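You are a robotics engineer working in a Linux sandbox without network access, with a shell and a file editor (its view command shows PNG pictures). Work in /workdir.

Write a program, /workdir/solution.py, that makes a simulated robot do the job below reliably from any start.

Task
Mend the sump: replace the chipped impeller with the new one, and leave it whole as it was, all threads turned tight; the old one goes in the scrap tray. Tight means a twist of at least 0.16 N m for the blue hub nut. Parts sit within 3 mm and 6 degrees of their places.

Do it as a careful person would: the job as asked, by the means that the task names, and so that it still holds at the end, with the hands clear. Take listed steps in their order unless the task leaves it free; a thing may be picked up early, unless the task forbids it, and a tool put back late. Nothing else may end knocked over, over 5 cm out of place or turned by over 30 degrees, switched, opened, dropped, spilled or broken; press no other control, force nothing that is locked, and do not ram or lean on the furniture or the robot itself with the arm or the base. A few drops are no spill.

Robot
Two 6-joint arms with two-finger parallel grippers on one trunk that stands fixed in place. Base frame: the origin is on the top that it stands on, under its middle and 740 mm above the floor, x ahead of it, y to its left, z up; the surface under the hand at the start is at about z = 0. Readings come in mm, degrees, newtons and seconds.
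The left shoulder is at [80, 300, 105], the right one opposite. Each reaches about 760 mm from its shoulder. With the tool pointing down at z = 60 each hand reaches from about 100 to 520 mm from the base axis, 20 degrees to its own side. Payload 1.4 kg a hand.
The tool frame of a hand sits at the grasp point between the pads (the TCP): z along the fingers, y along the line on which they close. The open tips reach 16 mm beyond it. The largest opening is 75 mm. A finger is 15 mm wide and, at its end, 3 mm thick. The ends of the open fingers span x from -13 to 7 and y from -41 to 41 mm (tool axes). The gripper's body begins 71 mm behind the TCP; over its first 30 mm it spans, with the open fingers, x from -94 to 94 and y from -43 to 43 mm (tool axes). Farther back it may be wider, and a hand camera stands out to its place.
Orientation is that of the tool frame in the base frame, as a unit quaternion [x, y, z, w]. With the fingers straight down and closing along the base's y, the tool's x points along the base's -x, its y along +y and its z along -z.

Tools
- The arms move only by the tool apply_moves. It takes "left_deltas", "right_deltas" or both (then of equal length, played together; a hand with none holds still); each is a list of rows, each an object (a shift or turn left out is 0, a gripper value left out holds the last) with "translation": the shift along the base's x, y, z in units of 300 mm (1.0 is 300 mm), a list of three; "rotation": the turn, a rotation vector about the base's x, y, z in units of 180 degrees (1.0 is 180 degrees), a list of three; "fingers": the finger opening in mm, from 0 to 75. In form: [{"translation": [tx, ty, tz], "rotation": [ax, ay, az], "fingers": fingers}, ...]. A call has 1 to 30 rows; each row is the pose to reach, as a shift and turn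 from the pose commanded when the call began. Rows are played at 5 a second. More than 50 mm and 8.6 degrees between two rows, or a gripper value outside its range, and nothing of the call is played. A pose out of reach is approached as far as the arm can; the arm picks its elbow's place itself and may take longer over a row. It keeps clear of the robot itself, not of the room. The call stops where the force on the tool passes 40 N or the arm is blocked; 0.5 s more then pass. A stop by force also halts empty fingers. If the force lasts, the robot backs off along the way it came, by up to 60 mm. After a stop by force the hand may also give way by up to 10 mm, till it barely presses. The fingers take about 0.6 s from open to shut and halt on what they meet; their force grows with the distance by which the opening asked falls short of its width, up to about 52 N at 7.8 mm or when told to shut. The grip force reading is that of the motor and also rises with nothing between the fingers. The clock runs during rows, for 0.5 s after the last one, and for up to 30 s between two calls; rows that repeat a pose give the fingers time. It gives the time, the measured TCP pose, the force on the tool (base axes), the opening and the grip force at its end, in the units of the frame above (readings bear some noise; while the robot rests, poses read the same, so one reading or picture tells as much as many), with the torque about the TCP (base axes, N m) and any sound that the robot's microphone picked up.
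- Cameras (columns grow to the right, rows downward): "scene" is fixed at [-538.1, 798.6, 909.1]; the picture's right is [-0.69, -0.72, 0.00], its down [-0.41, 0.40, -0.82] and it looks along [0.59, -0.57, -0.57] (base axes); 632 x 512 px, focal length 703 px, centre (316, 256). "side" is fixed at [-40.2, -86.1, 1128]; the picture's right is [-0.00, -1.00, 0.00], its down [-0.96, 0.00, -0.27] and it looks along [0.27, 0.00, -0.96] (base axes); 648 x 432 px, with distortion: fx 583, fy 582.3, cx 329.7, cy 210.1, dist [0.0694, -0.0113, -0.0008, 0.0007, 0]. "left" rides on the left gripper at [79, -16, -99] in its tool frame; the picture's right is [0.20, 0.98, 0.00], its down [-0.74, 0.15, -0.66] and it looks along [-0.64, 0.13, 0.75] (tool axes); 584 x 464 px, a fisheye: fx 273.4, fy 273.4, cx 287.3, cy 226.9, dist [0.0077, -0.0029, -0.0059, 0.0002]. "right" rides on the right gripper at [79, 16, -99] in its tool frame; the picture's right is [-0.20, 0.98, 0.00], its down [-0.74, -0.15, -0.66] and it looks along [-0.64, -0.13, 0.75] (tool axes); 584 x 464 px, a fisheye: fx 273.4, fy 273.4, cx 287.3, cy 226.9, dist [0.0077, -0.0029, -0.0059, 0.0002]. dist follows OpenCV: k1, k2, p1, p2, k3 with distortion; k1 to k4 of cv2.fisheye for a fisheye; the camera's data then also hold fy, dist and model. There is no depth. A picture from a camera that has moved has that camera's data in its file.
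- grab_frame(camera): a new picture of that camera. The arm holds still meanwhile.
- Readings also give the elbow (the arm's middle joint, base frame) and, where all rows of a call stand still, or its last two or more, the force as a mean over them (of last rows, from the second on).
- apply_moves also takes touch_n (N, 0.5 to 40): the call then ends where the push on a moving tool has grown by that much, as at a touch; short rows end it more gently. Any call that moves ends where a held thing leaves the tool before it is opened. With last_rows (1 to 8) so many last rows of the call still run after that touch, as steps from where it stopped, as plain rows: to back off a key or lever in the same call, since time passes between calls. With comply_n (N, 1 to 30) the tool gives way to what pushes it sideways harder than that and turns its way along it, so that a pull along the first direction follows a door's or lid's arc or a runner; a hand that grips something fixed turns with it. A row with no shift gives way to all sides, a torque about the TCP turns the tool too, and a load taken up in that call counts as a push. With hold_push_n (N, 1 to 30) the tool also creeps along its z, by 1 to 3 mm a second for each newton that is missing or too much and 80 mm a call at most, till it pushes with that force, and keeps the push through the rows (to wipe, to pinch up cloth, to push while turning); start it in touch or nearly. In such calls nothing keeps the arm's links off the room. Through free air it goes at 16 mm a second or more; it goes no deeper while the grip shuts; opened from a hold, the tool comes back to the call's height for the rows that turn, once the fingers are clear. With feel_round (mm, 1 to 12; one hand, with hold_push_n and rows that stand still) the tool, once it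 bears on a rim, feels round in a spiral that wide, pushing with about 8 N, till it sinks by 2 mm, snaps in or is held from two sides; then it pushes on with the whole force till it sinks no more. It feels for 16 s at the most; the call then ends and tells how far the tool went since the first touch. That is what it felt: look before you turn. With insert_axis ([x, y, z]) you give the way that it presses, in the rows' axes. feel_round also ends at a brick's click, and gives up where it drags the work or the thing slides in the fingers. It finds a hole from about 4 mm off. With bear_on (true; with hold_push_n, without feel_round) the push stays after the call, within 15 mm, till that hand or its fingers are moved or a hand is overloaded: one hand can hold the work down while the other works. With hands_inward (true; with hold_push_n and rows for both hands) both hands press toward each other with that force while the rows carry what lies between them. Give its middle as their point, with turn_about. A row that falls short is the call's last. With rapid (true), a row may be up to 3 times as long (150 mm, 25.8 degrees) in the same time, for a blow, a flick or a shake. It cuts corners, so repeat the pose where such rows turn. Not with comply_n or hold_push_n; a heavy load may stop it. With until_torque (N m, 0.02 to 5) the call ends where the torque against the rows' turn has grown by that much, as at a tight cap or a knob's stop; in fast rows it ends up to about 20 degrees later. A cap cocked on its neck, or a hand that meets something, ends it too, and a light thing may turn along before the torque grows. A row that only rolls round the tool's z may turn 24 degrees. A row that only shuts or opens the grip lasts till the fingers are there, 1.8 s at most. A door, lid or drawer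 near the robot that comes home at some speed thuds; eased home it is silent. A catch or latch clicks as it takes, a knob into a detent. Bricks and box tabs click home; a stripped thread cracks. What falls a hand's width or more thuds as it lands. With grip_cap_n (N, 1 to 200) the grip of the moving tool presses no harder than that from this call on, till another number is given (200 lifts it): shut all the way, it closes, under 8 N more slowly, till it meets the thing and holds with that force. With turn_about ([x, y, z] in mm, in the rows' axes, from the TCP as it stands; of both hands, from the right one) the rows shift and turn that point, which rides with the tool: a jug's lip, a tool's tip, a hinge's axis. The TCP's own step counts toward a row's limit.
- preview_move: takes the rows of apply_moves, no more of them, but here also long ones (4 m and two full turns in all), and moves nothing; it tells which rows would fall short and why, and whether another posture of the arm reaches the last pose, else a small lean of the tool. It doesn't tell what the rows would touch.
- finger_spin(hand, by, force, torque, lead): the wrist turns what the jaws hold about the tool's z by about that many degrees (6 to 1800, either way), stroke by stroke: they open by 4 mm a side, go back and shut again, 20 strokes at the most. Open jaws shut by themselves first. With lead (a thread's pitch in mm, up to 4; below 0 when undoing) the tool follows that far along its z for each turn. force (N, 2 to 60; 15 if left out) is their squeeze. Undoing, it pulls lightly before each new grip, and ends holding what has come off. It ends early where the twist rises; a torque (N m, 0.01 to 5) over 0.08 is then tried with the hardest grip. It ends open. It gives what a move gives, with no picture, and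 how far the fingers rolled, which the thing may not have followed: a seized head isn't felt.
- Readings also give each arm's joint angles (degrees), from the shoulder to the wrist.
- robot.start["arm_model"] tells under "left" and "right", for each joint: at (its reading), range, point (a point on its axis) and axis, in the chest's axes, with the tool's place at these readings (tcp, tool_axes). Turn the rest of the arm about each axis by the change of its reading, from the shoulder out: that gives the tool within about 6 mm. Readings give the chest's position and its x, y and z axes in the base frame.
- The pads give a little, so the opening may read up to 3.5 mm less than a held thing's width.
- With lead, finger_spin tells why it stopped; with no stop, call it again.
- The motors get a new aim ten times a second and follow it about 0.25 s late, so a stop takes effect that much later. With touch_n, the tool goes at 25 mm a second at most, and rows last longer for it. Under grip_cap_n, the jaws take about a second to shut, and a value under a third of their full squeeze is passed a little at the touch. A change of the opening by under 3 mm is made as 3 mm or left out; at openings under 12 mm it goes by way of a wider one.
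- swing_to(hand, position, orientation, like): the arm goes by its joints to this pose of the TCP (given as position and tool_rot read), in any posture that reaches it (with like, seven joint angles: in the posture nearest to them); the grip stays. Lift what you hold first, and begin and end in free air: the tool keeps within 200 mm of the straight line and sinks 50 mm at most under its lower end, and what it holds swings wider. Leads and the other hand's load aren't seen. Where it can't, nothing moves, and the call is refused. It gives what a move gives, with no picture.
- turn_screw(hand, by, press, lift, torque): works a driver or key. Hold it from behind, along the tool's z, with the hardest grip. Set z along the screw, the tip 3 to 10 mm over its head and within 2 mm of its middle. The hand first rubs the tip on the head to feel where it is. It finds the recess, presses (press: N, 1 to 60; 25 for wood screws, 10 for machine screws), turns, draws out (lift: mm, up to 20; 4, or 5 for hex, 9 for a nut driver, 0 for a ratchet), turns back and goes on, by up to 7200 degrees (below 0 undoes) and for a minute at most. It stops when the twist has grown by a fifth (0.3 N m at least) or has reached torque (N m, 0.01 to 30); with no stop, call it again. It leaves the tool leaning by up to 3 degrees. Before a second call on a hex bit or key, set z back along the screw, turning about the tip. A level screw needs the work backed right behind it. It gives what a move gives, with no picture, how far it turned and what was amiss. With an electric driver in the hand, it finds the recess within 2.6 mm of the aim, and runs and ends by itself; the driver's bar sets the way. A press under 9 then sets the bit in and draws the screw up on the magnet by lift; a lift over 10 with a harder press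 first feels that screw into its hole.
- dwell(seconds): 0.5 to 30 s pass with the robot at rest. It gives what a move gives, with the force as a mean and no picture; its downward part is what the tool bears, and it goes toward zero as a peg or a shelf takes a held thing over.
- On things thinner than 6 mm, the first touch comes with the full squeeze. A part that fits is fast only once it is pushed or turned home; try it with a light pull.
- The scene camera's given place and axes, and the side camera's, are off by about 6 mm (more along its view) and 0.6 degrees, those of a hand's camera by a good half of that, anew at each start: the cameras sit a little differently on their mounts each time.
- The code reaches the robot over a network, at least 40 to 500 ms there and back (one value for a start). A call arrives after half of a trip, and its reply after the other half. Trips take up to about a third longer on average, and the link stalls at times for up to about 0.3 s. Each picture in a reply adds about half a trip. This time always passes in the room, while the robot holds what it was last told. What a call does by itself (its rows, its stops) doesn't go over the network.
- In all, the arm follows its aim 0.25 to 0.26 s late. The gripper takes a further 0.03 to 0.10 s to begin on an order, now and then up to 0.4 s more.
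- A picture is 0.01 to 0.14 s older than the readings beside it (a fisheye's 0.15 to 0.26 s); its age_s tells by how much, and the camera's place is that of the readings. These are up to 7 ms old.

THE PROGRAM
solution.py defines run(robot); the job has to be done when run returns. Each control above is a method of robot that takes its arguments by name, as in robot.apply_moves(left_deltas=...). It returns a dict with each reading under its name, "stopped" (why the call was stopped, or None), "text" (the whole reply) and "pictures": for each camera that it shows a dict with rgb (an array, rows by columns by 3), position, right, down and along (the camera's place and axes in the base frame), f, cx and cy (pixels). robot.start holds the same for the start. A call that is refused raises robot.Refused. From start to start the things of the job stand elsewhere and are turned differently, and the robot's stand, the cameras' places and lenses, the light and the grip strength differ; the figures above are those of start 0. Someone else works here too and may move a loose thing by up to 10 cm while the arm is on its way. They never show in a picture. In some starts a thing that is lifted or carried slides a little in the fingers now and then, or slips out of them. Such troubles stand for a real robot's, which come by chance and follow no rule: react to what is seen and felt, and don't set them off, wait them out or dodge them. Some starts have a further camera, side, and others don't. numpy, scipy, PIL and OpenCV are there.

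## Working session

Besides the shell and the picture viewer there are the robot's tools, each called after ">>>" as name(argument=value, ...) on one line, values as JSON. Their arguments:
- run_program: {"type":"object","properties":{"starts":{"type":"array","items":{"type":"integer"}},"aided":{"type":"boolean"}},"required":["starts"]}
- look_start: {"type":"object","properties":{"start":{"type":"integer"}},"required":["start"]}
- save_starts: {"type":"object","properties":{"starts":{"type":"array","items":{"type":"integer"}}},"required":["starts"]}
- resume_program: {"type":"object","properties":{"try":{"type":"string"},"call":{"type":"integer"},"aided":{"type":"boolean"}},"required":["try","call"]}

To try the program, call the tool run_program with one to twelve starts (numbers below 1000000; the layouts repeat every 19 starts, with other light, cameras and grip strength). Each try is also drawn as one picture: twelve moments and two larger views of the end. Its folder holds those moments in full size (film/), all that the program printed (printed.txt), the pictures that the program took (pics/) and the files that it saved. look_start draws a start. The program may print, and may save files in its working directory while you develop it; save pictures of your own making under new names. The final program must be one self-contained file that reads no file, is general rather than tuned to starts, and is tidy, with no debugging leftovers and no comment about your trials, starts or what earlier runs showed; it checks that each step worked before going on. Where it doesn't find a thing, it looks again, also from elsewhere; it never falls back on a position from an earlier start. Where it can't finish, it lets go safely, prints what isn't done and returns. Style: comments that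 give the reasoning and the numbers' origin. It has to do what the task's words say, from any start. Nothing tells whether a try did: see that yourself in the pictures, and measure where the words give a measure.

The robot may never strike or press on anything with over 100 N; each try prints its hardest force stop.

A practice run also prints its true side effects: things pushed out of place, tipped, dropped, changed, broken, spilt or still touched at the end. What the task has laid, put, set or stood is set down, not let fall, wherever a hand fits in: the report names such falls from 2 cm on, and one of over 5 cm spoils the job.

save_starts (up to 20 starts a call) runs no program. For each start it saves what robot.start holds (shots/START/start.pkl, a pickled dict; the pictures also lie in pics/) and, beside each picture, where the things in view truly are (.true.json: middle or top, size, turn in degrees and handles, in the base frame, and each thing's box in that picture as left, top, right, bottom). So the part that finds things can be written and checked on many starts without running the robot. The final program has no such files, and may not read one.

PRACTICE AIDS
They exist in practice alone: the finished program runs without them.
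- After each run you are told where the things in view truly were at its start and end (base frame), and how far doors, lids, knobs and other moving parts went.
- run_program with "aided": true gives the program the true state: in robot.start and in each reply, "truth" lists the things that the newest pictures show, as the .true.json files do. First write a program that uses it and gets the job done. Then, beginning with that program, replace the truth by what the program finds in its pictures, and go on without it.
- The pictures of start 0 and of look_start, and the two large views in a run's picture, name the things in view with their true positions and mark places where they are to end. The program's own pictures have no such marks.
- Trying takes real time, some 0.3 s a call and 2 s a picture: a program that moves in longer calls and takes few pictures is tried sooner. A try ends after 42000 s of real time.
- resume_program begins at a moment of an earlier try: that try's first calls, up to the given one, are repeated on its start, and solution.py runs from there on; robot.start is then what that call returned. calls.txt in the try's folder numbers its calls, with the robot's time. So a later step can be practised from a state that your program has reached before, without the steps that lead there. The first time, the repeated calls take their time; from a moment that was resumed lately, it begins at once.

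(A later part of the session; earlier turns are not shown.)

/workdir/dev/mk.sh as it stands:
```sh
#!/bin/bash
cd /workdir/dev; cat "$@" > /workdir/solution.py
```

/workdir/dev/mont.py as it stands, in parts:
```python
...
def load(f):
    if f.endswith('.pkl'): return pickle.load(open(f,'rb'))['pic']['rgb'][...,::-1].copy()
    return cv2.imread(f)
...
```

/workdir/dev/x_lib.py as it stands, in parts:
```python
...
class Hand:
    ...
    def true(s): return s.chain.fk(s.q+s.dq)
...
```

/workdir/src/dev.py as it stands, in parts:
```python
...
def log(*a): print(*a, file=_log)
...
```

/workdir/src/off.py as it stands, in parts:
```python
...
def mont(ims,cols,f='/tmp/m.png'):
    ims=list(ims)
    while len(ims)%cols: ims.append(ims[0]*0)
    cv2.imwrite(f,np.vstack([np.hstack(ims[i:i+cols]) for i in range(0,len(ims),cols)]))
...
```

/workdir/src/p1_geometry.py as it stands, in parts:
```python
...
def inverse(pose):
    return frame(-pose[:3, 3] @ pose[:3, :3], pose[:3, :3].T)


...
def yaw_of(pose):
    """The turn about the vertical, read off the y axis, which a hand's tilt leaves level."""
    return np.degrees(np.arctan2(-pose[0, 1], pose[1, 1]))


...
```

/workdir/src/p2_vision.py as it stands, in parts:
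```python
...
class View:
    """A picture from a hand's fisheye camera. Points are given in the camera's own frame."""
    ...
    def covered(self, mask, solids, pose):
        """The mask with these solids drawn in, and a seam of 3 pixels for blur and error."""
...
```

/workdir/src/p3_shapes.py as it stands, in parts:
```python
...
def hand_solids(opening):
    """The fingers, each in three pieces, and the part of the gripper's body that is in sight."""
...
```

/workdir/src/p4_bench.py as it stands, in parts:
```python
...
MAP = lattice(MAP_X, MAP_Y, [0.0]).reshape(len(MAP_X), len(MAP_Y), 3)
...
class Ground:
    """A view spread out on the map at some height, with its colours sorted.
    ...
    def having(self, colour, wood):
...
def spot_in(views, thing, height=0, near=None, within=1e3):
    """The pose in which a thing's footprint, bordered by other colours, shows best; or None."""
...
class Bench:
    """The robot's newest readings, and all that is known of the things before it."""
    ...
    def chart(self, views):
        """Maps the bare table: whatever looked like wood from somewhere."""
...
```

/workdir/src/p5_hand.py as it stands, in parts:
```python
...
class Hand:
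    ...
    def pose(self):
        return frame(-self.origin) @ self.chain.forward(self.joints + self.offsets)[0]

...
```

```bash
cd /workdir/src; cat p5_hand.py p6_job.py dev.py off.py mk.sh
```

```text
# ---------------------------------------------------------------------------------------------
# A hand: its calibration and its moves
# ---------------------------------------------------------------------------------------------

GRIP = 45  # firm enough that a part does not pivot between the pads when it meets the post
JOINT_STIFFNESS = np.radians([80, 80, 80, 10, 10, 10])  # N m for each degree


class Hand:
    def __init__(self, bench, name):
        self.bench, self.name = bench, name
        self.side = 1 if name == 'left' else -1
        self.chain = Chain(bench.robot.start, name)
        self.offsets = np.zeros(6)  # the true joint angles less the readings
        self.origin = np.array([280.0, 0, 0])  # the sump in the base frame: ahead, till it is seen
        self.sightings = []
        self.aim = self.joints  # the joint angles last commanded
        self.lag = np.zeros(6)  # by how much the soft joints trail the command in free air
        self.held, self.in_hand = None, None  # a part, and its pose in the tool's frame
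        self.wood = None
        self.mount = camera_mount(name)
        self.find_mount(View(bench.robot.start['pictures'][name]))

    # Readings

    def reading(self, key):
        return np.array(self.bench.reply[f'{self.name}_{key}'], float)

    @property
    def joints(self):
        return self.reading('joint angles')[Chain.MOVING]

    @property
    def opening(self):
        return float(self.reading('grip_width'))

    @property
    def pose(self):
        return frame(-self.origin) @ self.chain.forward(self.joints + self.offsets)[0]

    @property
    def foot(self):
        return self.chain.points[0] * (1, 1, 0) - self.origin

    def polar(self, place):
        """The bearing and the distance of a place from the arm's foot."""
        x, y = (place - self.foot)[:2]
        return np.degrees(np.arctan2(y, x)), np.hypot(x, y)

    # Seeing

    def find_mount(self, view):
        """The camera sits some millimetres off its place; the fingers in its picture tell how."""
        edges, eye = finger_edges(self.opening), self.mount[:3, 3]
        match = Match(view, self.mount, lambda _: [(edges, [])], np.eye(4), view.blind)
        match.seek(lattice(*[np.arange(-8, 8.1)] * 3), eye, 2.5)
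        if match.fit([3, 3, 3, 0.25, 0.25, 0.25], eye, (4, 3, 2, 2)).share > 0.6:
            self.mount = inverse(match.pose) @ self.mount

    def look(self):
        """Takes a picture, and from it the pose of the held part and the hand's own."""
        self.bench.call('dwell', seconds=0.5)  # a picture is up to a quarter of a second old
        view = View(self.bench.robot.grab_frame(camera=self.name)['pictures'][self.name])
        view.mask = view.covered(view.blind, hand_solids(self.opening), inverse(self.mount))
        if self.held:
            self.see_held(view)
            view.mask = view.covered(view.mask, self.held.solids,
                                     inverse(self.mount) @ self.in_hand)
        view.sighted = self.see_sump(view)
        view.eye, view.wood = self.pose @ self.mount, self.wood
        return view

    def see_held(self, view):
        """The pads centre a part and square it; it may still sit or slide anywhere along them."""
        part = self.held
        if abs(self.opening - part.hub) > 0.3 * part.hub:
            self.lose()
        match = Match(view, self.mount, part.shape, self.in_hand, view.mask)
        pads = np.array([0, 0, 9.0])
        match.seek(lattice(np.arange(-9, 9.1), [0], np.arange(-6, 9.1)), pads, 2.5)
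        if part.radius + part.half_length > 50:  # only a wide part shows its slant
            match.seek(lattice([-1, 0, 1], [0], [-1, 0, 1], [0], np.arange(-12, 12.1), [0]), pads, 2.5)
            spread = [3, 0.7, 3, 1.5, 3, 3 if part.half_length else 0.01]
        else:
            spread = [3, 0.5, 3, 0.3, 0.7, 0.01]
        view.held_seen = match.fit(spread, pads).share > 0.45
        if view.held_seen:
            self.in_hand = match.pose

    def see_sump(self, view):
        self.calibrate()
        tool = self.pose
        match = Match(view, tool @ self.mount, self.bench.shape, np.eye(4), view.mask)
        if len(self.sightings) < 3:
            # Uncalibrated, the hand may be 6 degrees off, and the sump's place is open at first.
            rim = np.array([0, 0, RIM_TOP])
            for reach, pace in ([] if self.sightings else [(204, 6)]) + [(45, 3), (12, 2)]:
                ways = np.arange(-reach, reach + 1, pace)
                match.seek(lattice(ways, ways, [-10, 0, 10] if pace < 6 else [0]), rim, 1 + pace / 2)
                if pace < 6:
                    match.seek(lattice([0], [0], [0], *[np.arange(-6, 6.1, 1.5)] * 3),
                               placed(match.pose, rim), 3)
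            match.fit([15] * 3 + [3] * 3, tool[:3, 3], (10, 7, 5, 3, 2, 2))
        else:
            match.fit([3] * 3 + [0.5] * 3, tool[:3, 3], (7, 5, 3, 2, 2))
        if match.share < 0.55 or match.count < (25 if len(self.sightings) >= 3 else 80):
            return False
        doubt = np.linalg.inv(match.weight + np.diag([1e-3] * 3 + [1e-2] * 3))
        self.sightings.append((self.joints, inverse(match.pose) @ tool, doubt))
        self.calibrate()
        return True

    def calibrate(self):
        """Fits the joints' offsets and the sump's place to the sightings.

        Fixed offsets leave errors that grow with the change of posture, so a sighting counts
        for less the more its posture differs from the present one.
        """
        prior = np.diag(1 / np.square([1.5] * 6 + [300, 300, 3]))
        for _ in range(4 if self.sightings else 0):
            normal, pull = prior.copy(), -prior @ np.r_[self.offsets, 0, 0, self.origin[2]]
            for joints, seen, doubt in self.sightings:
                pose, slope = self.chain.forward(joints + self.offsets)
                error = step(frame(-self.origin) @ pose, seen)
                slope = np.hstack([slope, -np.eye(6, 3)])
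                apart = np.linalg.norm((joints - self.joints) * [1, 1, 1, 1, 1, 0.5])
                noise = np.repeat([0.15 + 0.03 * apart, 0.04 + 0.005 * apart], 3)
                weight = np.linalg.inv(doubt + np.diag(noise ** 2))
                normal += slope.T @ weight @ slope
                pull += slope.T @ weight @ error
            change = np.linalg.solve(normal, pull)
            self.offsets, self.origin = self.offsets + change[:6], self.origin + change[6:]

    # Reach

    def joints_for(self, pose, margin=3):
        """The readings at which the hand has a pose; None if a joint would be near its end."""
        joints = self.chain.backward(frame(self.origin) @ pose)
        if joints is None:
            return None
        joints = joints - self.offsets
        low, high = self.chain.limits.T
        return joints if np.all((joints > low + margin) & (joints < high - margin)) else None

    def leaning(self, pose):
        """The pose, leaning outward as little as it must: the wrist cannot point down up high."""
        across = heading(self.polar(pose[:3, 3])[0] - 90)
        for lean in range(0, 40, 2):
            leaned = stepped(pose, np.r_[0, 0, 0, across * lean])
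            if self.joints_for(leaned, 2) is not None:
                return leaned
        return None

    def allows(self, poses):
        """Whether the robot finds these poses in turn clear of its own body."""
        rows = self.rows([self.joints_for(pose, 0) + self.lag for pose in poses])
        reply = self.bench.robot.preview_move(**{f'{self.name}_deltas': rows})
        return 'fall short' not in reply['text']

    # Moving

    def rows(self, aims):
        start = self.chain.forward(self.aim)[0]
        steps = [step(start, self.chain.forward(aim)[0]) for aim in aims]
        return [{'translation': list(by[:3] / 300), 'rotation': list(by[3:] / 180)} for by in steps]

    def play(self, aims, pace=35, fingers=None, **options):
        """Commands the joints through these angles, by at most pace mm and 7.5 degrees a row."""
        fine = [self.aim]
        for aim in aims:
            by = step(*(self.chain.forward(joints)[0] for joints in (fine[-1], aim)))
            count = 1 + int(max(np.linalg.norm(by[:3]) / pace, np.linalg.norm(by[3:]) / 7.5))
            fine += list(np.linspace(fine[-1], aim, count + 1)[1:])
        for first in range(1, len(fine), 30):
            chunk = fine[first:first + 30]
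            rows = self.rows(chunk)
            if fingers is not None:
                rows = [dict(row, fingers=fingers) for row in rows]
            reply = self.bench.call('apply_moves', **{f'{self.name}_deltas': rows}, **options)
            self.aim = chunk[-1]
            if reply['stopped'] or 'out of reach' in reply['text']:
                self.aim = self.joints
                if 'left the tool' in (reply['stopped'] or ''):
                    self.lose()
                if 'until_torque' in options and 'torque' in (reply['stopped'] or ''):
                    return False
                raise Mishap(f'the {self.name} hand was stopped')
        return True

    def follow(self, poses, **options):
        aims = [None if pose is None else self.joints_for(pose, 0.5) for pose in poses]
        if any(aim is None for aim in aims):
            raise Mishap(f'a place is beyond the {self.name} hand')
        low, high = self.chain.limits.T
        return self.play([np.clip(aim + self.lag, low + 0.3, high - 0.3) for aim in aims], **options)

    def note_lag(self):
        self.lag += 0.6 * (self.aim - self.joints - self.lag)

    def slide(self, goal, pace=15, **options):
        """Moves in a straight line."""
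        start = self.pose
        by = step(start, goal)
        shares = np.linspace(0, 1, 2 + int(np.linalg.norm(by[:3]) / pace))[1:]
        self.follow([self.leaning(stepped(start, by * share)) for share in shares], **options)

    def settle(self, goal, tolerance):
        """Nudges the hand in free air till it is level with the goal within the tolerance."""
        wanted = self.joints_for(self.leaning(goal), 0)
        goal = self.leaning(goal)
        for _ in range(8):
            error = step(self.pose, goal)
            if np.hypot(*error[:2]) < tolerance and abs(error[2]) < 1.5:
                break
            self.play([self.aim + 0.7 * (wanted - self.joints)])
        self.lag = self.aim - self.joints

    def route(self, start, goal, part=None, in_hand=None):
        """Poses that lead round the arm's foot from start to goal, over whatever is in the way."""
        (bearing, out), (end_bearing, end_out) = self.polar(start[:3, 3]), self.polar(goal[:3, 3])
        swing = end_bearing - bearing
        roll, end_roll = wrapped(yaw_of(start) - bearing), wrapped(yaw_of(goal) - end_bearing)
        turn = swing + end_roll - roll
        # What is left of the turn is the change of tilt, taken in the tool's own axes.
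        tilting = Rotation.from_matrix((spin(z=turn) @ start[:3, :3]).T @ goal[:3, :3]).as_rotvec()
        length = np.hypot(np.radians(swing) * max(out, end_out), end_out - out)
        points = hand_points(self.opening)
        carried = placed(in_hand, part.underside) if part else points[:1]
        points = np.vstack([points, carried])

        def at(share, height):
            place = self.foot + heading(bearing + swing * share) * (out + (end_out - out) * share)
            axes = spin(z=turn * share) @ start[:3, :3] @ spin(*np.degrees(tilting) * share)
            return self.leaning(frame((*place[:2], height), axes))

        def clear(pose):
            where = placed(pose, points)
            return where[:, 2].min() > CLUTTER_TOP and self.bench.room(where, [part]).min() > 8

        shares = np.linspace(0, 1, 2 + int(max(length / 22, abs(turn) / 7)))
        heights = []
        for share in shares:
            height = start[2, 3] + (goal[2, 3] - start[2, 3]) * share
            while (pose := at(share, height)) is not None and not clear(pose):
                height += 6
            if pose is None or part and self.bench.robot_room(placed(pose, carried)).min() < 5:
                return None
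            heights.append(height)
        # The arm cuts corners, so it climbs two steps early and sinks two steps late.
        return [at(share, max(heights[max(k - 2, 0):k + 3])) for k, share in enumerate(shares)]

    def travel(self, goal, fingers=None):
        poses = self.route(self.pose, goal, self.held, self.in_hand)
        if poses is None:
            raise Mishap(f'the {self.name} hand finds no clear way')
        self.follow(poses + [self.leaning(goal)], fingers=fingers)
        self.note_lag()

    def press(self, start, force):
        """Pushes up or down on what is held fast, from the command start at which it rested.

        The joints are springs. Each is wound up by its share of the force, so that the wrist
        puts no bending on the part, as a command that is merely shifted would.
        """
        lever = np.degrees(self.chain.forward(self.joints)[1][2]) / 1000
        low, high = self.chain.limits.T
        self.play([np.clip(start + force * lever / JOINT_STIFFNESS, low + 0.3, high - 0.3)], pace=6)

    def relax(self):
        """Takes the command back to where the hand is, so that it stays put when it lets go."""
        self.play([self.joints + self.lag])

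    # Gripping

    def set_fingers(self, opening, force=GRIP):
        self.play([self.aim] * 2, fingers=opening, grip_cap_n=force)

    def take(self, part):
        in_hand = inverse(self.pose) @ part.pose
        self.set_fingers(0)
        if abs(self.opening - part.hub) > 2.5:
            self.set_fingers(part.hub + 16)
            raise Mishap(f'the fingers missed the {part.name}')
        in_hand[1, 3] -= placed(in_hand, np.array([0, 0, part.grip_height - 9]))[1]
        self.held, self.in_hand, part.state = part, in_hand, 'held'

    def let_go(self, state, gap=14):
        part, self.held = self.held, None
        part.pose, part.state = self.pose @ self.in_hand, state
        self.set_fingers(part.hub + gap)

    def lose(self):
        part, self.held = self.held, None
        if part:
            part.pose, part.state = self.pose @ self.in_hand, 'lost'
            raise Mishap(f'the {part.name} slipped out of the {self.name} hand')

    def carrying(self, pose):
        """The tool's pose at which the held part has this pose."""
        return pose @ inverse(self.in_hand)

    @property
    def held_pose(self):
        return self.pose @ self.in_hand


class Job:
    def __init__(self, robot):
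        self.bench = Bench(robot)
        self.hands = [Hand(self.bench, name) for name in ('left', 'right')]

    def post(self, hand, bearing, out, roll=0):
        """A pose high over the bench; angles are counted toward the robot's middle."""
        bearing, roll = -hand.side * bearing, -hand.side * roll
        return pointing(hand.foot + heading(bearing) * out + (0, 0, 185), bearing + roll)

    def survey(self, hand):
        views = []
        for bearing, out, roll in (10, 260, 25), (50, 250, 0), (85, 190, -35), (30, 180, -40):
            hand.travel(self.post(hand, bearing, out, roll))
            views.append(hand.look())
        hand.travel(self.post(hand, -15, 220))
        views.append(hand.look())
        return views


def run(robot):
    job = Job(robot)
    for hand in job.hands:
        hand.slide(raised(hand.pose, 60))
    for hand in job.hands:
        job.survey(hand)


# ---- development hooks (not part of the final program) ----
import pickle, time, traceback
np.set_printoptions(suppress=True, linewidth=250, precision=2)
_log = open('log.txt', 'w', buffering=1)
def log(*a): print(*a, file=_log)
_moves = []
_call = Bench.call
def _logged_call(self, control, **kw):
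    r = _call(self, control, **kw); self.ncall = getattr(self, 'ncall', 0) + 1
    extra = [l for l in r['text'].split('\n') if not (l.startswith(('left_', 'right_', 'chest', 't:')) or 'joints allow' in l)]
    if extra: log('   !!', r['t'], extra)
    return r
Bench.call = _logged_call
_play = Hand.play
def _logged_play(self, aims, *a, **kw):
    q0, a0 = self.joints, self.aim
    try: return _play(self, aims, *a, **kw)
    finally:
        import sys
        f = sys._getframe(1); names = []
        while f and len(names) < 3:
            if not f.f_code.co_name.startswith(('_', '<', 'follow')): names.append(f.f_code.co_name)
            f = f.f_back
        T = self.pose; r = self.bench.reply
        hp = (T @ self.in_hand) if self.held else None
        tr = [(t['centre'], t['yaw'], t['tilt']) for t in r.get('truth') or [] if self.held and 'centre' in t and t['name'].endswith(self.held.name)]
        log(f"{r['t']:.0f}", self.name[0], '<'.join(names), T[:3, 3].round(1), f'yaw {yaw_of(T):.0f} tilt {180-slant_of(T):.1f}', 'F', self.reading('wrist_force'), 'T', self.reading('torque'), 'w', self.opening,
            '' if hp is None else f'part {hp[:3,3].round(1)} sl {slant_of(hp):.1f}', *tr)
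        _moves.append(dict(hand=self.name, t=r['t'], by=names, q0=q0, a0=a0, aims=np.array(aims), aim=self.aim, q=self.joints, F=self.reading('wrist_force'), T=self.reading('torque'), p=self.reading('position'), held=self.held and self.held.name, stopped=r['stopped']))
Hand.play = _logged_play
_fit = Match.fit
_fits = []
def _logged_fit(self, *a, **kw):
    p0 = self.pose; _fit(self, *a, **kw)
    _fits.append(f'{getattr(self.shape, "__name__", "?")}:{self.share:.2f}/{self.count} d{step(p0, self.pose).round(1)}'); return self
Match.fit = _logged_fit
_vinit = View.__init__
def _v(self, pic): _vinit(self, pic); self.pic = pic
View.__init__ = _v
_look = Hand.look; _n = [0]
def _logged_look(self):
    _n[0] += 1; before = dict(offsets=self.offsets.copy(), origin=self.origin.copy(), in_hand=self.in_hand, n=len(self.sightings))
    if _fits: log('     fits', *_fits); _fits.clear()
    v = _look(self)
    pic = dict(v.pic); pic['rgb'] = cv2.imencode('.png', np.asarray(pic['rgb']))[1]
    pickle.dump(dict(pic=pic, hand=self.name, q=self.joints, w=self.opening, mount=self.mount, eye=v.eye, before=before, offsets=self.offsets, origin=self.origin, sighted=v.sighted,
                     sighting=self.sightings[-1] if v.sighted else None, held=self.held and self.held.name, in_hand=self.in_hand, wood=self.wood, truth=self.bench.reply.get('truth'),
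                     parts={p.name: (p.state, p.pose) for p in self.bench.parts}), open(f'look_{_n[0]:03d}.pkl', 'wb'))
    log(f'  LOOK {_n[0]}', self.name[0], v.sighted, *_fits, 'S', self.origin.round(1), '' if not self.held else f'inhand {self.in_hand[:3,3].round(1)}'); _fits.clear()
    return v
Hand.look = _logged_look
_run = run
def run(robot):
    t0 = time.time()
    try: _run(robot)
    except Exception: log(traceback.format_exc()); print(traceback.format_exc()[-600:])
    pickle.dump((_moves, {k: robot.start[k] for k in ('arm_model', 'chest position', 'chest axes') if k in robot.start}), open('moves.pkl', 'wb'))
    log('real', time.time() - t0, 'cpu', time.process_time())
# offline helpers
import os; os.environ['OMP_NUM_THREADS']='1'; os.environ['OPENBLAS_NUM_THREADS']='1'
import glob,pickle,sys,time
for _f in sorted(glob.glob('/workdir/src/p[0-9]*.py')): exec(compile(open(_f).read(),_f,'exec'))
np.set_printoptions(suppress=True,linewidth=200,precision=2)
def draw(m,img=None,sc=1,window=2):
    v=m.view
    if img is None: img=cv2.resize(np.uint8(np.clip(v.image,0,255))[...,::-1],None,fx=sc,fy=sc,interpolation=cv2.INTER_CUBIC)
    P,uv,n,t=m.outline()
    if not len(P): return img
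    o,c=v.edge_offsets(uv,n,t,window)
    for p,a,b in zip(uv,o,c):
        cv2.circle(img,tuple(np.int32(((p+.5)*sc-.5)*16)),16,(0,255,0) if b>.035 and abs(a)<1 else (0,0,255),-1,cv2.LINE_AA,4)
    return img
def mont(ims,cols,f='/tmp/m.png'):
    ims=list(ims)
    while len(ims)%cols: ims.append(ims[0]*0)
    cv2.imwrite(f,np.vstack([np.hstack(ims[i:i+cols]) for i in range(0,len(ims),cols)]))
def find_mount(view,name,w):
    eye=camera_mount(name); e=finger_edges(w)
    m=Match(view,eye,lambda _:[(e,[])],np.eye(4),view.blind)
    m.seek(lattice(*[np.arange(-8,8.1)]*3),eye[:3,3],2.5).fit([3,3,3,.25,.25,.25],eye[:3,3],(4,3,2,2))
    return inverse(m.pose)@eye,m
def old_snap(f,closed=True,st=0):
    h='left' if 'left' in f else 'right'
    d=pickle.load(open(f'/workdir/shots/{st}/start.pkl','rb')); M,_=find_mount(View(d['pictures'][h]),h,74.9)
    e=pickle.load(open(f'/workdir/runs/{f}.pkl','rb')); v=View(e['pic']); mk=v.covered(v.blind,hand_solids(e['w']),inverse(M))
    dq=np.array({'left':[-.41,.75,-.39,1.28,.13,-1.94],'right':[-0.41,1.16,-0.94,2.25,1.27,-2.09]}[h])
    T=frame((-283,-60,0))@Chain(d,h).forward(e['q']+dq)[0]
    m=Match(v,T@M,lambda eye:sump_layers(eye,closed),np.eye(4),mk).fit([4,4,4,.5,.5,.5],T[:3,3],(8,5,3,2,2))
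    T=inverse(m.pose)@T
    return v,T,M,mk,m,e
def top(v,eye,c,z,half,res):
    G=lattice(np.arange(-half[0],half[0],res),np.arange(-half[1],half[1],res),[z]).reshape(len(np.arange(-half[0],half[0],res)),-1,3)
    return sample(v.image,v.pixels(placed(inverse(eye)@c,G)))
#!/bin/bash
cd /workdir/src; cat p[0-9]*.py "$@" > /workdir/solution.py; python3 -m py_compile /workdir/solution.py
```

```bash
cd /workdir; ls runs | tail -5; ls runs/022_start4; cat runs/022_start4/log.txt | cut -c1-220; ls shots | tr '\n' ' '; ls shots/4 shots/4/pics; cat dev/mont.py dev/lg.sh
```

```text
019_start0
020_start0
021_start0
022_start13
022_start4
calls.txt
film
film.png
log.txt
look_001.pkl
look_002.pkl
look_003.pkl
look_004.pkl
look_005.pkl
look_006.pkl
look_007.pkl
look_008.pkl
look_009.pkl
look_010.pkl
moves.pkl
pics
printed.txt
solution.py
2 l slide<run<run [117.3 296.4 174.4] yaw -0 tilt 6.6 F [ 5.2 -0.5  1.9] T [-0.08  0.01 -0.05] w 75.0 
4 r slide<run<run [ 116.4 -295.6  178.8] yaw 0 tilt 7.8 F [ 4.9 -0.3  1.7] T [-0.06  0.04  0.  ] w 75.0 
6 l travel<survey<run [ 38.1 255.5 184.8] yaw -34 tilt 4.1 F [1.4 0.4 1.2] T [-0.03  0.03  0.02] w 75.0 
     fits <lambda>:0.97/62 d[ 0.6 -0.3 -0.2  0.2  0.3  0.3] <lambda>:0.98/63 d[-0.3  0.1 -0.3  0.3  0.1  0.1]
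  LOOK 1 l True shape:0.88/182 d[-0.2 -3.1 -1.   0.   0.8 -1.1] S [332.4 -89.   -0.7] 
12 l travel<survey<run [-110.9  199.1  186.9] yaw -51 tilt 4.3 F [ 0.  -0.1  0.1] T [-0.05 -0.04 -0.06] w 75.0 
  LOOK 2 l True shape:0.89/113 d[ 3.  -0.4 -3.7  2.1  0.3 -0. ] S [330.3 -94.4   0.3] 
16 l travel<survey<run [-252.   204.7  183.8] yaw -50 tilt 5.7 F [ 1.4 -1.1  1.9] T [ 0.03 -0.01 -0.04] w 75.0 
  LOOK 3 l True shape:0.79/112 d[-2.8 -4.2 -0.1 -1.8  1.2 -2.1] S [ 331.1 -100.    -2.2] 
22 l travel<survey<run [-114.7  309.3  187.2] yaw 10 tilt 4.3 F [-0.5 -0.2 -0.1] T [ 0.01 -0.03  0.05] w 75.0 
  LOOK 4 l True shape:0.84/116 d[ 1.   2.5  0.4 -0.   0.6  0.2] S [331.3 -94.4  -0.2] 
27 l travel<survey<run [-62.4 449.3 185.3] yaw 15 tilt 3.9 F [-4.3 -2.  -4. ] T [-0.04 -0.03  0.05] w 75.0 
  LOOK 5 l False shape:0.00/0 d[0. 0. 0. 0. 0. 0.] S [332.4 -94.5  -0.8] 
31 r travel<survey<run [  37.  -255.7  184.5] yaw 34 tilt 3.9 F [2.  0.7 1.6] T [ 0.02  0.   -0.07] w 75.0 
  LOOK 6 r True shape:0.89/165 d[-0.1 -1.2  1.  -1.6 -0.  -0.8] S [330.9 -93.1  -0.6] 
36 r travel<survey<run [-110.4  -14.4  185.1] yaw 50 tilt 4.2 F [1.6 1.1 1.6] T [0.03 0.03 0.05] w 75.0 
  LOOK 7 r True shape:0.96/178 d[-2.5 -0.8  2.6  0.8  1.   1.2] S [327.1 -89.6  -0.4] 
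42 r travel<survey<run [-248.8  -20.6  185.7] yaw 50 tilt 3.8 F [1.  1.1 1.3] T [-0.01 -0.05  0.04] w 75.0 
  LOOK 8 r True shape:0.89/148 d[-1.1 -1.   1.1  0.6  1.3  0.1] S [326.4 -88.4  -0.8] 
47 r travel<survey<run [-111.3 -121.4  186.3] yaw -10 tilt 3.9 F [-1.   0.5 -0.2] T [ 0.01 -0.04  0.03] w 75.0 
  LOOK 9 r True shape:0.90/159 d[ 0.3 -1.4 -0.7 -0.   0.2 -0.3] S [326.7 -90.4  -0.3] 
52 r travel<survey<run [ -56.6 -263.5  184.7] yaw -15 tilt 4.1 F [-1.2  0.4 -1.8] T [0.01 0.   0.04] w 75.0 
  LOOK 10 r True shape:0.85/82 d[-1.  -2.4 -4.8 -0.5  0.4 -0.1] S [325.8 -90.   -0.4] 
real 44.79509973526001 cpu 3.00626322
0 1 10 11 12 13 14 15 16 17 18 2 3 4 5 6 7 8 9 shots/4:
pics
start.pkl

shots/4/pics:
000_left.json
000_left.png
000_left.true.json
000_right.json
000_right.png
000_right.true.json
000_scene.json
000_scene.png
000_scene.true.json
000_side.json
000_side.png
000_side.true.json
import cv2,numpy as np,sys,pickle
def load(f):
    if f.endswith('.pkl'): return pickle.load(open(f,'rb'))['pic']['rgb'][...,::-1].copy()
    return cv2.imread(f)
if __name__=='__main__':
    cols=int(sys.argv[1]); sc=float(sys.argv[2]); fs=sys.argv[3:]
    crop=None
    if ',' in fs[0]: crop=[int(x) for x in fs[0].split(',')]; fs=fs[1:]
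    ims=[load(f) for f in fs]
    if crop: ims=[i[crop[1]:crop[3],crop[0]:crop[2]] for i in ims]
    h,w=ims[0].shape[:2]
    ims=[cv2.resize(i,(int(w*sc),int(h*sc)),interpolation=cv2.INTER_CUBIC if sc>1 else cv2.INTER_AREA) for i in ims]
    for i,f in zip(ims,fs): cv2.putText(i,f.split('/')[-1][:-4],(3,12),0,0.45,(0,255,255),1)
    while len(ims)%cols: ims.append(ims[0]*0)
    cv2.imwrite('/tmp/m.png',np.vstack([np.hstack(ims[i:i+cols]) for i in range(0,len(ims),cols)]))
#!/bin/bash
d=$(ls -dt /workdir/runs/* | head -1); echo $d; sed 's/ q \[[^]]*\]//; s/ z \[[^]]*\]//; s/None \[\]//' $d/log.txt
```

```bash
cd /workdir; cat > /tmp/a.py <<'E'
exec(open('/workdir/src/off.py').read())
ims=[]
for f in sorted(glob.glob('/workdir/runs/022_start4/look_*.pkl')):
    e=pickle.load(open(f,'rb')); im=cv2.imdecode(e['pic']['rgb'],1)[...,::-1]
    ims.append(cv2.resize(im,None,fx=.65,fy=.65,interpolation=cv2.INTER_AREA))
mont(ims,5)
E
python3 /tmp/a.py
```

```text
(no output)
```

View /tmp/m.png

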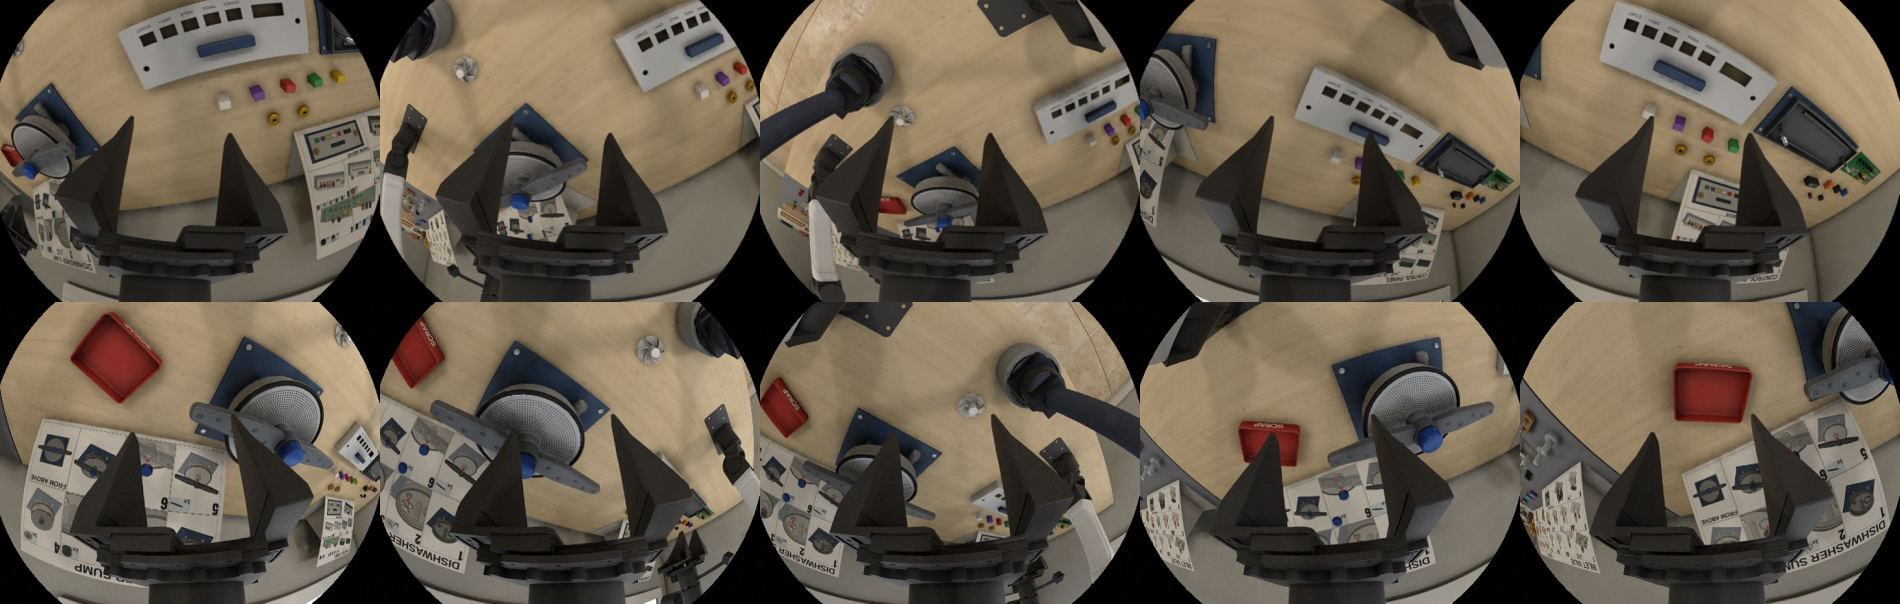

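```bash
cd /workdir; cat >> src/off.py <<'E'
def load_view(f):
    e=pickle.load(open(f,'rb')); pic=dict(e['pic']); pic['rgb']=cv2.imdecode(pic['rgb'],1)
    v=View(pic); v.e=e; v.eye=e['eye']; v.wood=e['wood']; v.hand=e['hand']; v.sighted=e['sighted']
    v.mask=v.covered(v.blind,hand_solids(e['w']),inverse(e['mount']))
    return v
class FakeRobot:
    def __init__(s,st): s.start=pickle.load(open(f'/workdir/shots/{st}/start.pkl','rb'))
def mapimg(a): return np.ascontiguousarray(a[::-1,::-1])
E
cat > /tmp/a.py <<'E'
exec(open('/workdir/src/off.py').read())
ims=[]
for st in (4,13):
  vs=[load_view(f) for f in sorted(glob.glob(f'/workdir/runs/022_start{st}/look_*.pkl'))]
  zone=(MAP[...,0]>-230)&(MAP[...,0]<110)&(np.abs(MAP[...,1])<280)&(np.abs(MAP).max(-1)>120)
  for v in vs:
    g=Ground(v,0); c=g.rgb[g.seen&zone]
    print(st,v.hand,len(c),np.median(c,0) if len(c) else '')
  for h in ('left','right'):
    gs=[Ground(v,0) for v in vs if v.hand==h]
    wood=np.median(np.vstack([g.rgb[g.seen&zone] for g in gs]),0)
    for v in vs:
        if v.hand==h: v.wood=wood
  b=Bench(FakeRobot(st)); t=time.process_time()
  b.new.pose=spot_in(vs,b.new); print(time.process_time()-t)
  b.tray.pose=spot_in(vs,b.tray); print(time.process_time()-t)
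  print(b.new.pose[:3,3],b.tray.pose[:3,3],yaw_of(b.tray.pose))
  b.chart(vs)
  cnt=np.sum([Ground(v,0).having('wood',v.wood) for v in vs],0); seen=np.sum([Ground(v,0).seen for v in vs],0)
  ims+=[mapimg(np.uint8(np.dstack([(cnt>0)*255,cnt*255/np.maximum(seen,1),(seen>0)*128]))), mapimg(cv2.applyColorMap(np.uint8(np.clip(b.clutter*2,0,255)),2))]
  ims+=[mapimg(np.uint8(np.clip(Ground(vs[k],0).rgb*Ground(vs[k],0).seen[...,None],0,255))[...,::-1]) for k in (1,6)]
mont([cv2.resize(i,None,fx=1.4,fy=1.4) for i in ims],4)
E
python3 /tmp/a.py; cat shots/4/pics/000_scene.true.json | head -c 2500
```

```text
4 left 9371 [157.84 136.29 105.57]
4 left 11173 [167.23 144.58 111.56]
4 left 7848 [160.81 139.14 107.76]
4 left 5387 [156.46 135.32 104.45]
4 left 2878 [166.5  144.2  110.94]
4 right 10865 [168.88 148.11 119.86]
4 right 10955 [163.52 143.51 114.48]
4 right 13319 [144.77 127.28 101.02]
4 right 10734 [152.44 133.37 105.24]
4 right 4136 [147.48 129.05 101.69]
0.2517436430000001
8.767209301
[-223.   74.    0.] [  16.4 -257.     0. ] 145.0
13 left 10409 [143.3  127.32  97.36]
13 left 10933 [137.41 121.83  92.15]
13 left 13531 [126.06 112.36  85.48]
13 left 11239 [140.24 124.53  94.18]
13 left 4562 [133.39 119.54  92.28]
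13 right 9184 [135.9  109.52  79.68]
13 right 11131 [140.98 114.07  81.44]
13 right 7251 [154.03 124.4   88.91]
13 right 5724 [135.37 108.72  76.64]
13 right 2733 [108.09  86.    61.12]
0.24072561599999887
8.716008671
[-313.   64.    0.] [  41.25 -280.88    0.  ] 65.0
{"time_s": 0.0, "things": [{"name": "new impeller", "centre": [109.0, -22.0, 11.0], "size": [48.0, 46.0, 22.0], "yaw": -22.0, "tilt": 0, "foot_top_z": [0.0, 22.0], "box": [264, 410, 298, 439]}, {"name": "filter screen", "centre": [333.0, -90.0, 83.0], "size": [164.0, 164.0, 22.0], "yaw": -90.0, "tilt": 0, "foot_top_z": [72.0, 94.0], "box": [175, 267, 275, 328]}, {"name": "spare spray arm", "centre": [333.0, -90.0, 104.0], "size": [300.0, 42.0, 20.0], "yaw": -90.0, "tilt": 0, "foot_top_z": [94.0, 114.0], "box": [139, 245, 296, 327]}, {"name": "blue hub nut", "centre": [333.0, -90.0, 125.0], "size": [34.0, 34.0, 20.0], "yaw": -90.0, "tilt": 0, "foot_top_z": [115.0, 135.0], "box": [211, 261, 234, 282]}, {"name": "scrap tray", "top": [331.0, -361.0, 4.0], "size": [110.0, 90.0], "yaw": 59.0}, {"name": "white key cap", "centre": [398.0, 300.0, 14.0], "size": [20.0, 16.0, 28.0], "yaw": -95.0, "tilt": 0, "foot_top_z": [0.0, 28.0]}, {"name": "purple key cap", "centre": [398.0, 360.0, 14.0], "size": [20.0, 16.0, 28.0], "yaw": -85.0, "tilt": 0, "foot_top_z": [0.0, 28.0]}, {"name": "scrap tray", "centre": [331.0, -361.0, 13.0], "size": [120.0, 100.0, 25.0], "yaw": -121.0, "tilt": 0, "foot_top_z": [0.0, 25.0], "box": [309, 243, 381, 288]}, {"name": "panel fascia", "centre": [283.0, 325.0, 21.0], "size": [270.0, 100.0, 41.0], "yaw": -92.0, "tilt": 0, "foot_top_z": [0.0, 41.0], "box": [0, 402, 106, 512]}, {"name": "thumb nut", "centre": [468.0, 390.0, 8.0], "size": [27.0, 27.0, 15.0], "yaw": -90.0, "tilt": 0, "foot_top_z":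 [0.0, 15.0]}, {"name": "red key cap", "centre": [398.0, 420.0, 14.0], "size": [20.0, 16.0, 28.0], "yaw": -100.0, "tilt": 0, "foot_top_z": [0.0, 28.0]}, {"name": "sump leaflet", "centre": [569.0, -304.0, 133.0], "size": [420.0, 193.0, 265.0], "yaw": -83.0, "tilt": 0, "foot_top_z": [0.0, 265.0], "box": [125, 97, 344, 284]}, {"name": "thumb nut", "centre": [468.0, 460.0, 8.0], "size": [27.0, 27.0, 15.0], "yaw": -90.0, "tilt": 0, "foot_top_z": [0.0, 15.0]}, {"name": "green key cap", "centre": [398.0, 480.0, 14.0], "size": [20.0, 16.0, 28.0], "yaw": -80.0, "tilt": 0, "foot_top_z": [0.0, 28.0]}, {"name": "panel leaflet", "centre": [622.0, 650.0, 133.0], "size": [420.0, 193.0, 265.0], "yaw": -90.0, "tilt": 0, "foot_top_z": [0.0, 265.0]}]}
```

View /tmp/m.png

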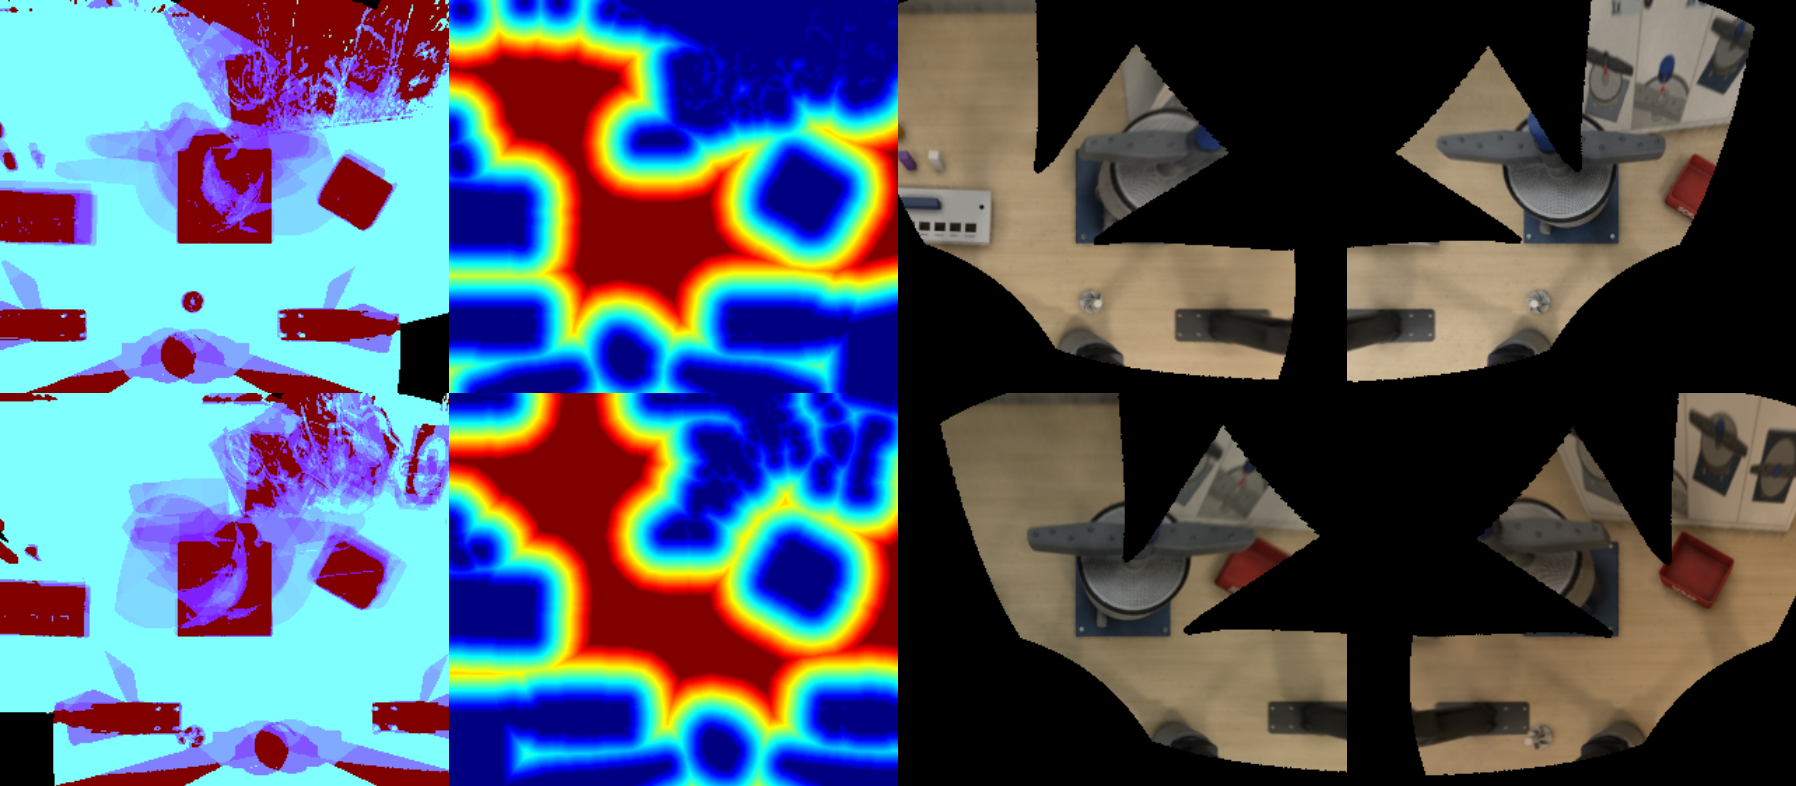

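```bash
cd /workdir; cat > /tmp/a.py <<'E'
exec(open('/workdir/src/off.py').read())
ims=[]
for st in (4,13):
  vs=[load_view(f) for f in sorted(glob.glob(f'/workdir/runs/022_start{st}/look_*.pkl'))]
  zone=(MAP[...,0]>-230)&(MAP[...,0]<110)&(np.abs(MAP[...,1])<280)&(np.abs(MAP).max(-1)>120)
  for k in (1,5,6,9):
    v=vs[k]; g=Ground(v,0); w=np.median(g.rgb[g.seen&zone],0)
    r,gr,b=np.moveaxis(np.log((cv2.GaussianBlur(v.image,(0,0),1)+4)/w),-1,0)
    ims.append(cv2.applyColorMap(np.uint8(np.clip(128+(r-b)*256,0,255)),2))
mont([cv2.resize(i,None,fx=.8,fy=.8) for i in ims],4)
import json
for st in range(19):
    T={}
    for c in ('scene','side','left','right'):
        try:
            for t in json.load(open(f'/workdir/shots/{st}/pics/000_{c}.true.json'))['things']:
                if 'centre' in t: T[t['name']]=t
        except FileNotFoundError: pass
    S=np.array(T['filter screen']['centre'][:2])
    print(st,S,*[(n[:12],(np.array(T[n]['centre'][:2])-S).astype(int).tolist(),T[n]['yaw']) for n in T if n in('sump leaflet','scrap tray','panel fascia','new impeller')], [n for n in T if 'leaflet' in n])
E
python3 /tmp/a.py
```

```text
0 [283.  60.] ('new impeller', [-200, 90], 133.0) ('sump leaflet', [223, -300], -89.0) ('scrap tray', [31, -206], -71.0) ('panel fascia', [-50, 415], -92.0) ['sump leaflet']
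1 [233. -40.] ('new impeller', [78, 177], -41.0) ('scrap tray', [5, -198], -77.0) ('sump leaflet', [245, -326], -86.0) ('panel fascia', [-50, 415], -92.0) ['sump leaflet', 'panel leaflet']
2 [283.  60.] ('new impeller', [-35, 213], 157.0) ('sump leaflet', [269, -324], -86.0) ('scrap tray', [-38, -307], -117.0) ('panel fascia', [-50, 415], -92.0) ['sump leaflet']
3 [333.  60.] ('new impeller', [113, 200], -143.0) ('scrap tray', [-62, -225], -68.0) ('panel fascia', [-50, 415], -92.0) ('sump leaflet', [263, -218], -96.0) ['sump leaflet']
4 [333. -90.] ('new impeller', [-224, 68], -22.0) ('scrap tray', [-2, -271], -121.0) ('panel fascia', [-50, 415], -92.0) ('sump leaflet', [236, -214], -83.0) ['sump leaflet', 'panel leaflet']
5 [233.  10.] ('new impeller', [-169, 120], 98.0) ('scrap tray', [5, -264], -70.0) ('sump leaflet', [238, -220], -88.0) ('panel fascia', [-50, 415], -92.0) ['sump leaflet']
6 [283.  60.] ('new impeller', [-107, 152], 53.0) ('sump leaflet', [266, -340], -88.0) ('scrap tray', [-50, -284], -119.0) ('panel fascia', [-50, 415], -92.0) ['sump leaflet']
7 [233.  10.] ('new impeller', [-9, 173], -132.0) ('sump leaflet', [245, -332], -95.0) ('scrap tray', [1, -241], -95.0) ('panel fascia', [-50, 415], -92.0) ['sump leaflet']
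8 [333.  10.] ('new impeller', [-233, 104], -22.0) ('panel fascia', [-50, 415], -92.0) ('scrap tray', [-36, -172], -93.0) ('sump leaflet', [270, -235], -94.0) ['sump leaflet']
9 [333.  10.] ('new impeller', [-190, 191], 73.0) ('scrap tray', [54, -298], -90.0) ('sump leaflet', [246, -286], -93.0) ('panel fascia', [-50, 415], -92.0) ['sump leaflet']
10 [233. -90.] ('new impeller', [-74, 217], 118.0) ('scrap tray', [5, -236], -123.0) ('sump leaflet', [234, -234], -85.0) ('panel fascia', [-50, 415], -92.0) ['sump leaflet', 'panel leaflet']
11 [233.  10.] ('new impeller', [40, 160], 82.0) ('sump leaflet', [279, -351], -89.0) ('scrap tray', [48, -189], -84.0) ('panel fascia', [-50, 415], -92.0) ['sump leaflet']
12 [233.  60.] ('new impeller', [-205, 64], -43.0) ('sump leaflet', [283, -303], -90.0) ('scrap tray', [59, -271], -109.0) ('panel fascia', [-50, 415], -92.0) ['sump leaflet']
13 [333. 110.] ('new impeller', [-312, 63], 14.0) ('scrap tray', [27, -266], -119.0) ('sump leaflet', [230, -256], -94.0) ('panel fascia', [-50, 415], -92.0) ['sump leaflet']
14 [283.  60.] ('new impeller', [-113, 171], -55.0) ('sump leaflet', [243, -240], -83.0) ('scrap tray', [-40, -289], -69.0) ('panel fascia', [-50, 415], -92.0) ['sump leaflet']
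15 [283.  10.] ('new impeller', [-64, 161], 75.0) ('sump leaflet', [258, -331], -86.0) ('scrap tray', [-25, -193], -76.0) ('panel fascia', [-50, 415], -92.0) ['sump leaflet']
16 [333. 110.] ('new impeller', [-237, -39], 0.0) ('scrap tray', [28, -268], -62.0) ('panel fascia', [-50, 415], -92.0) ('sump leaflet', [276, -208], -87.0) ['sump leaflet']
17 [233.  10.] ('new impeller', [-136, 144], 62.0) ('sump leaflet', [257, -354], -91.0) ('scrap tray', [52, -306], -123.0) ('panel fascia', [-50, 415], -92.0) ['sump leaflet']
18 [283. 110.] ('new impeller', [4, 134], -105.0) ('scrap tray', [17, -279], -97.0) ('sump leaflet', [266, -245], -88.0) ('panel fascia', [-50, 415], -92.0) ['sump leaflet']
```

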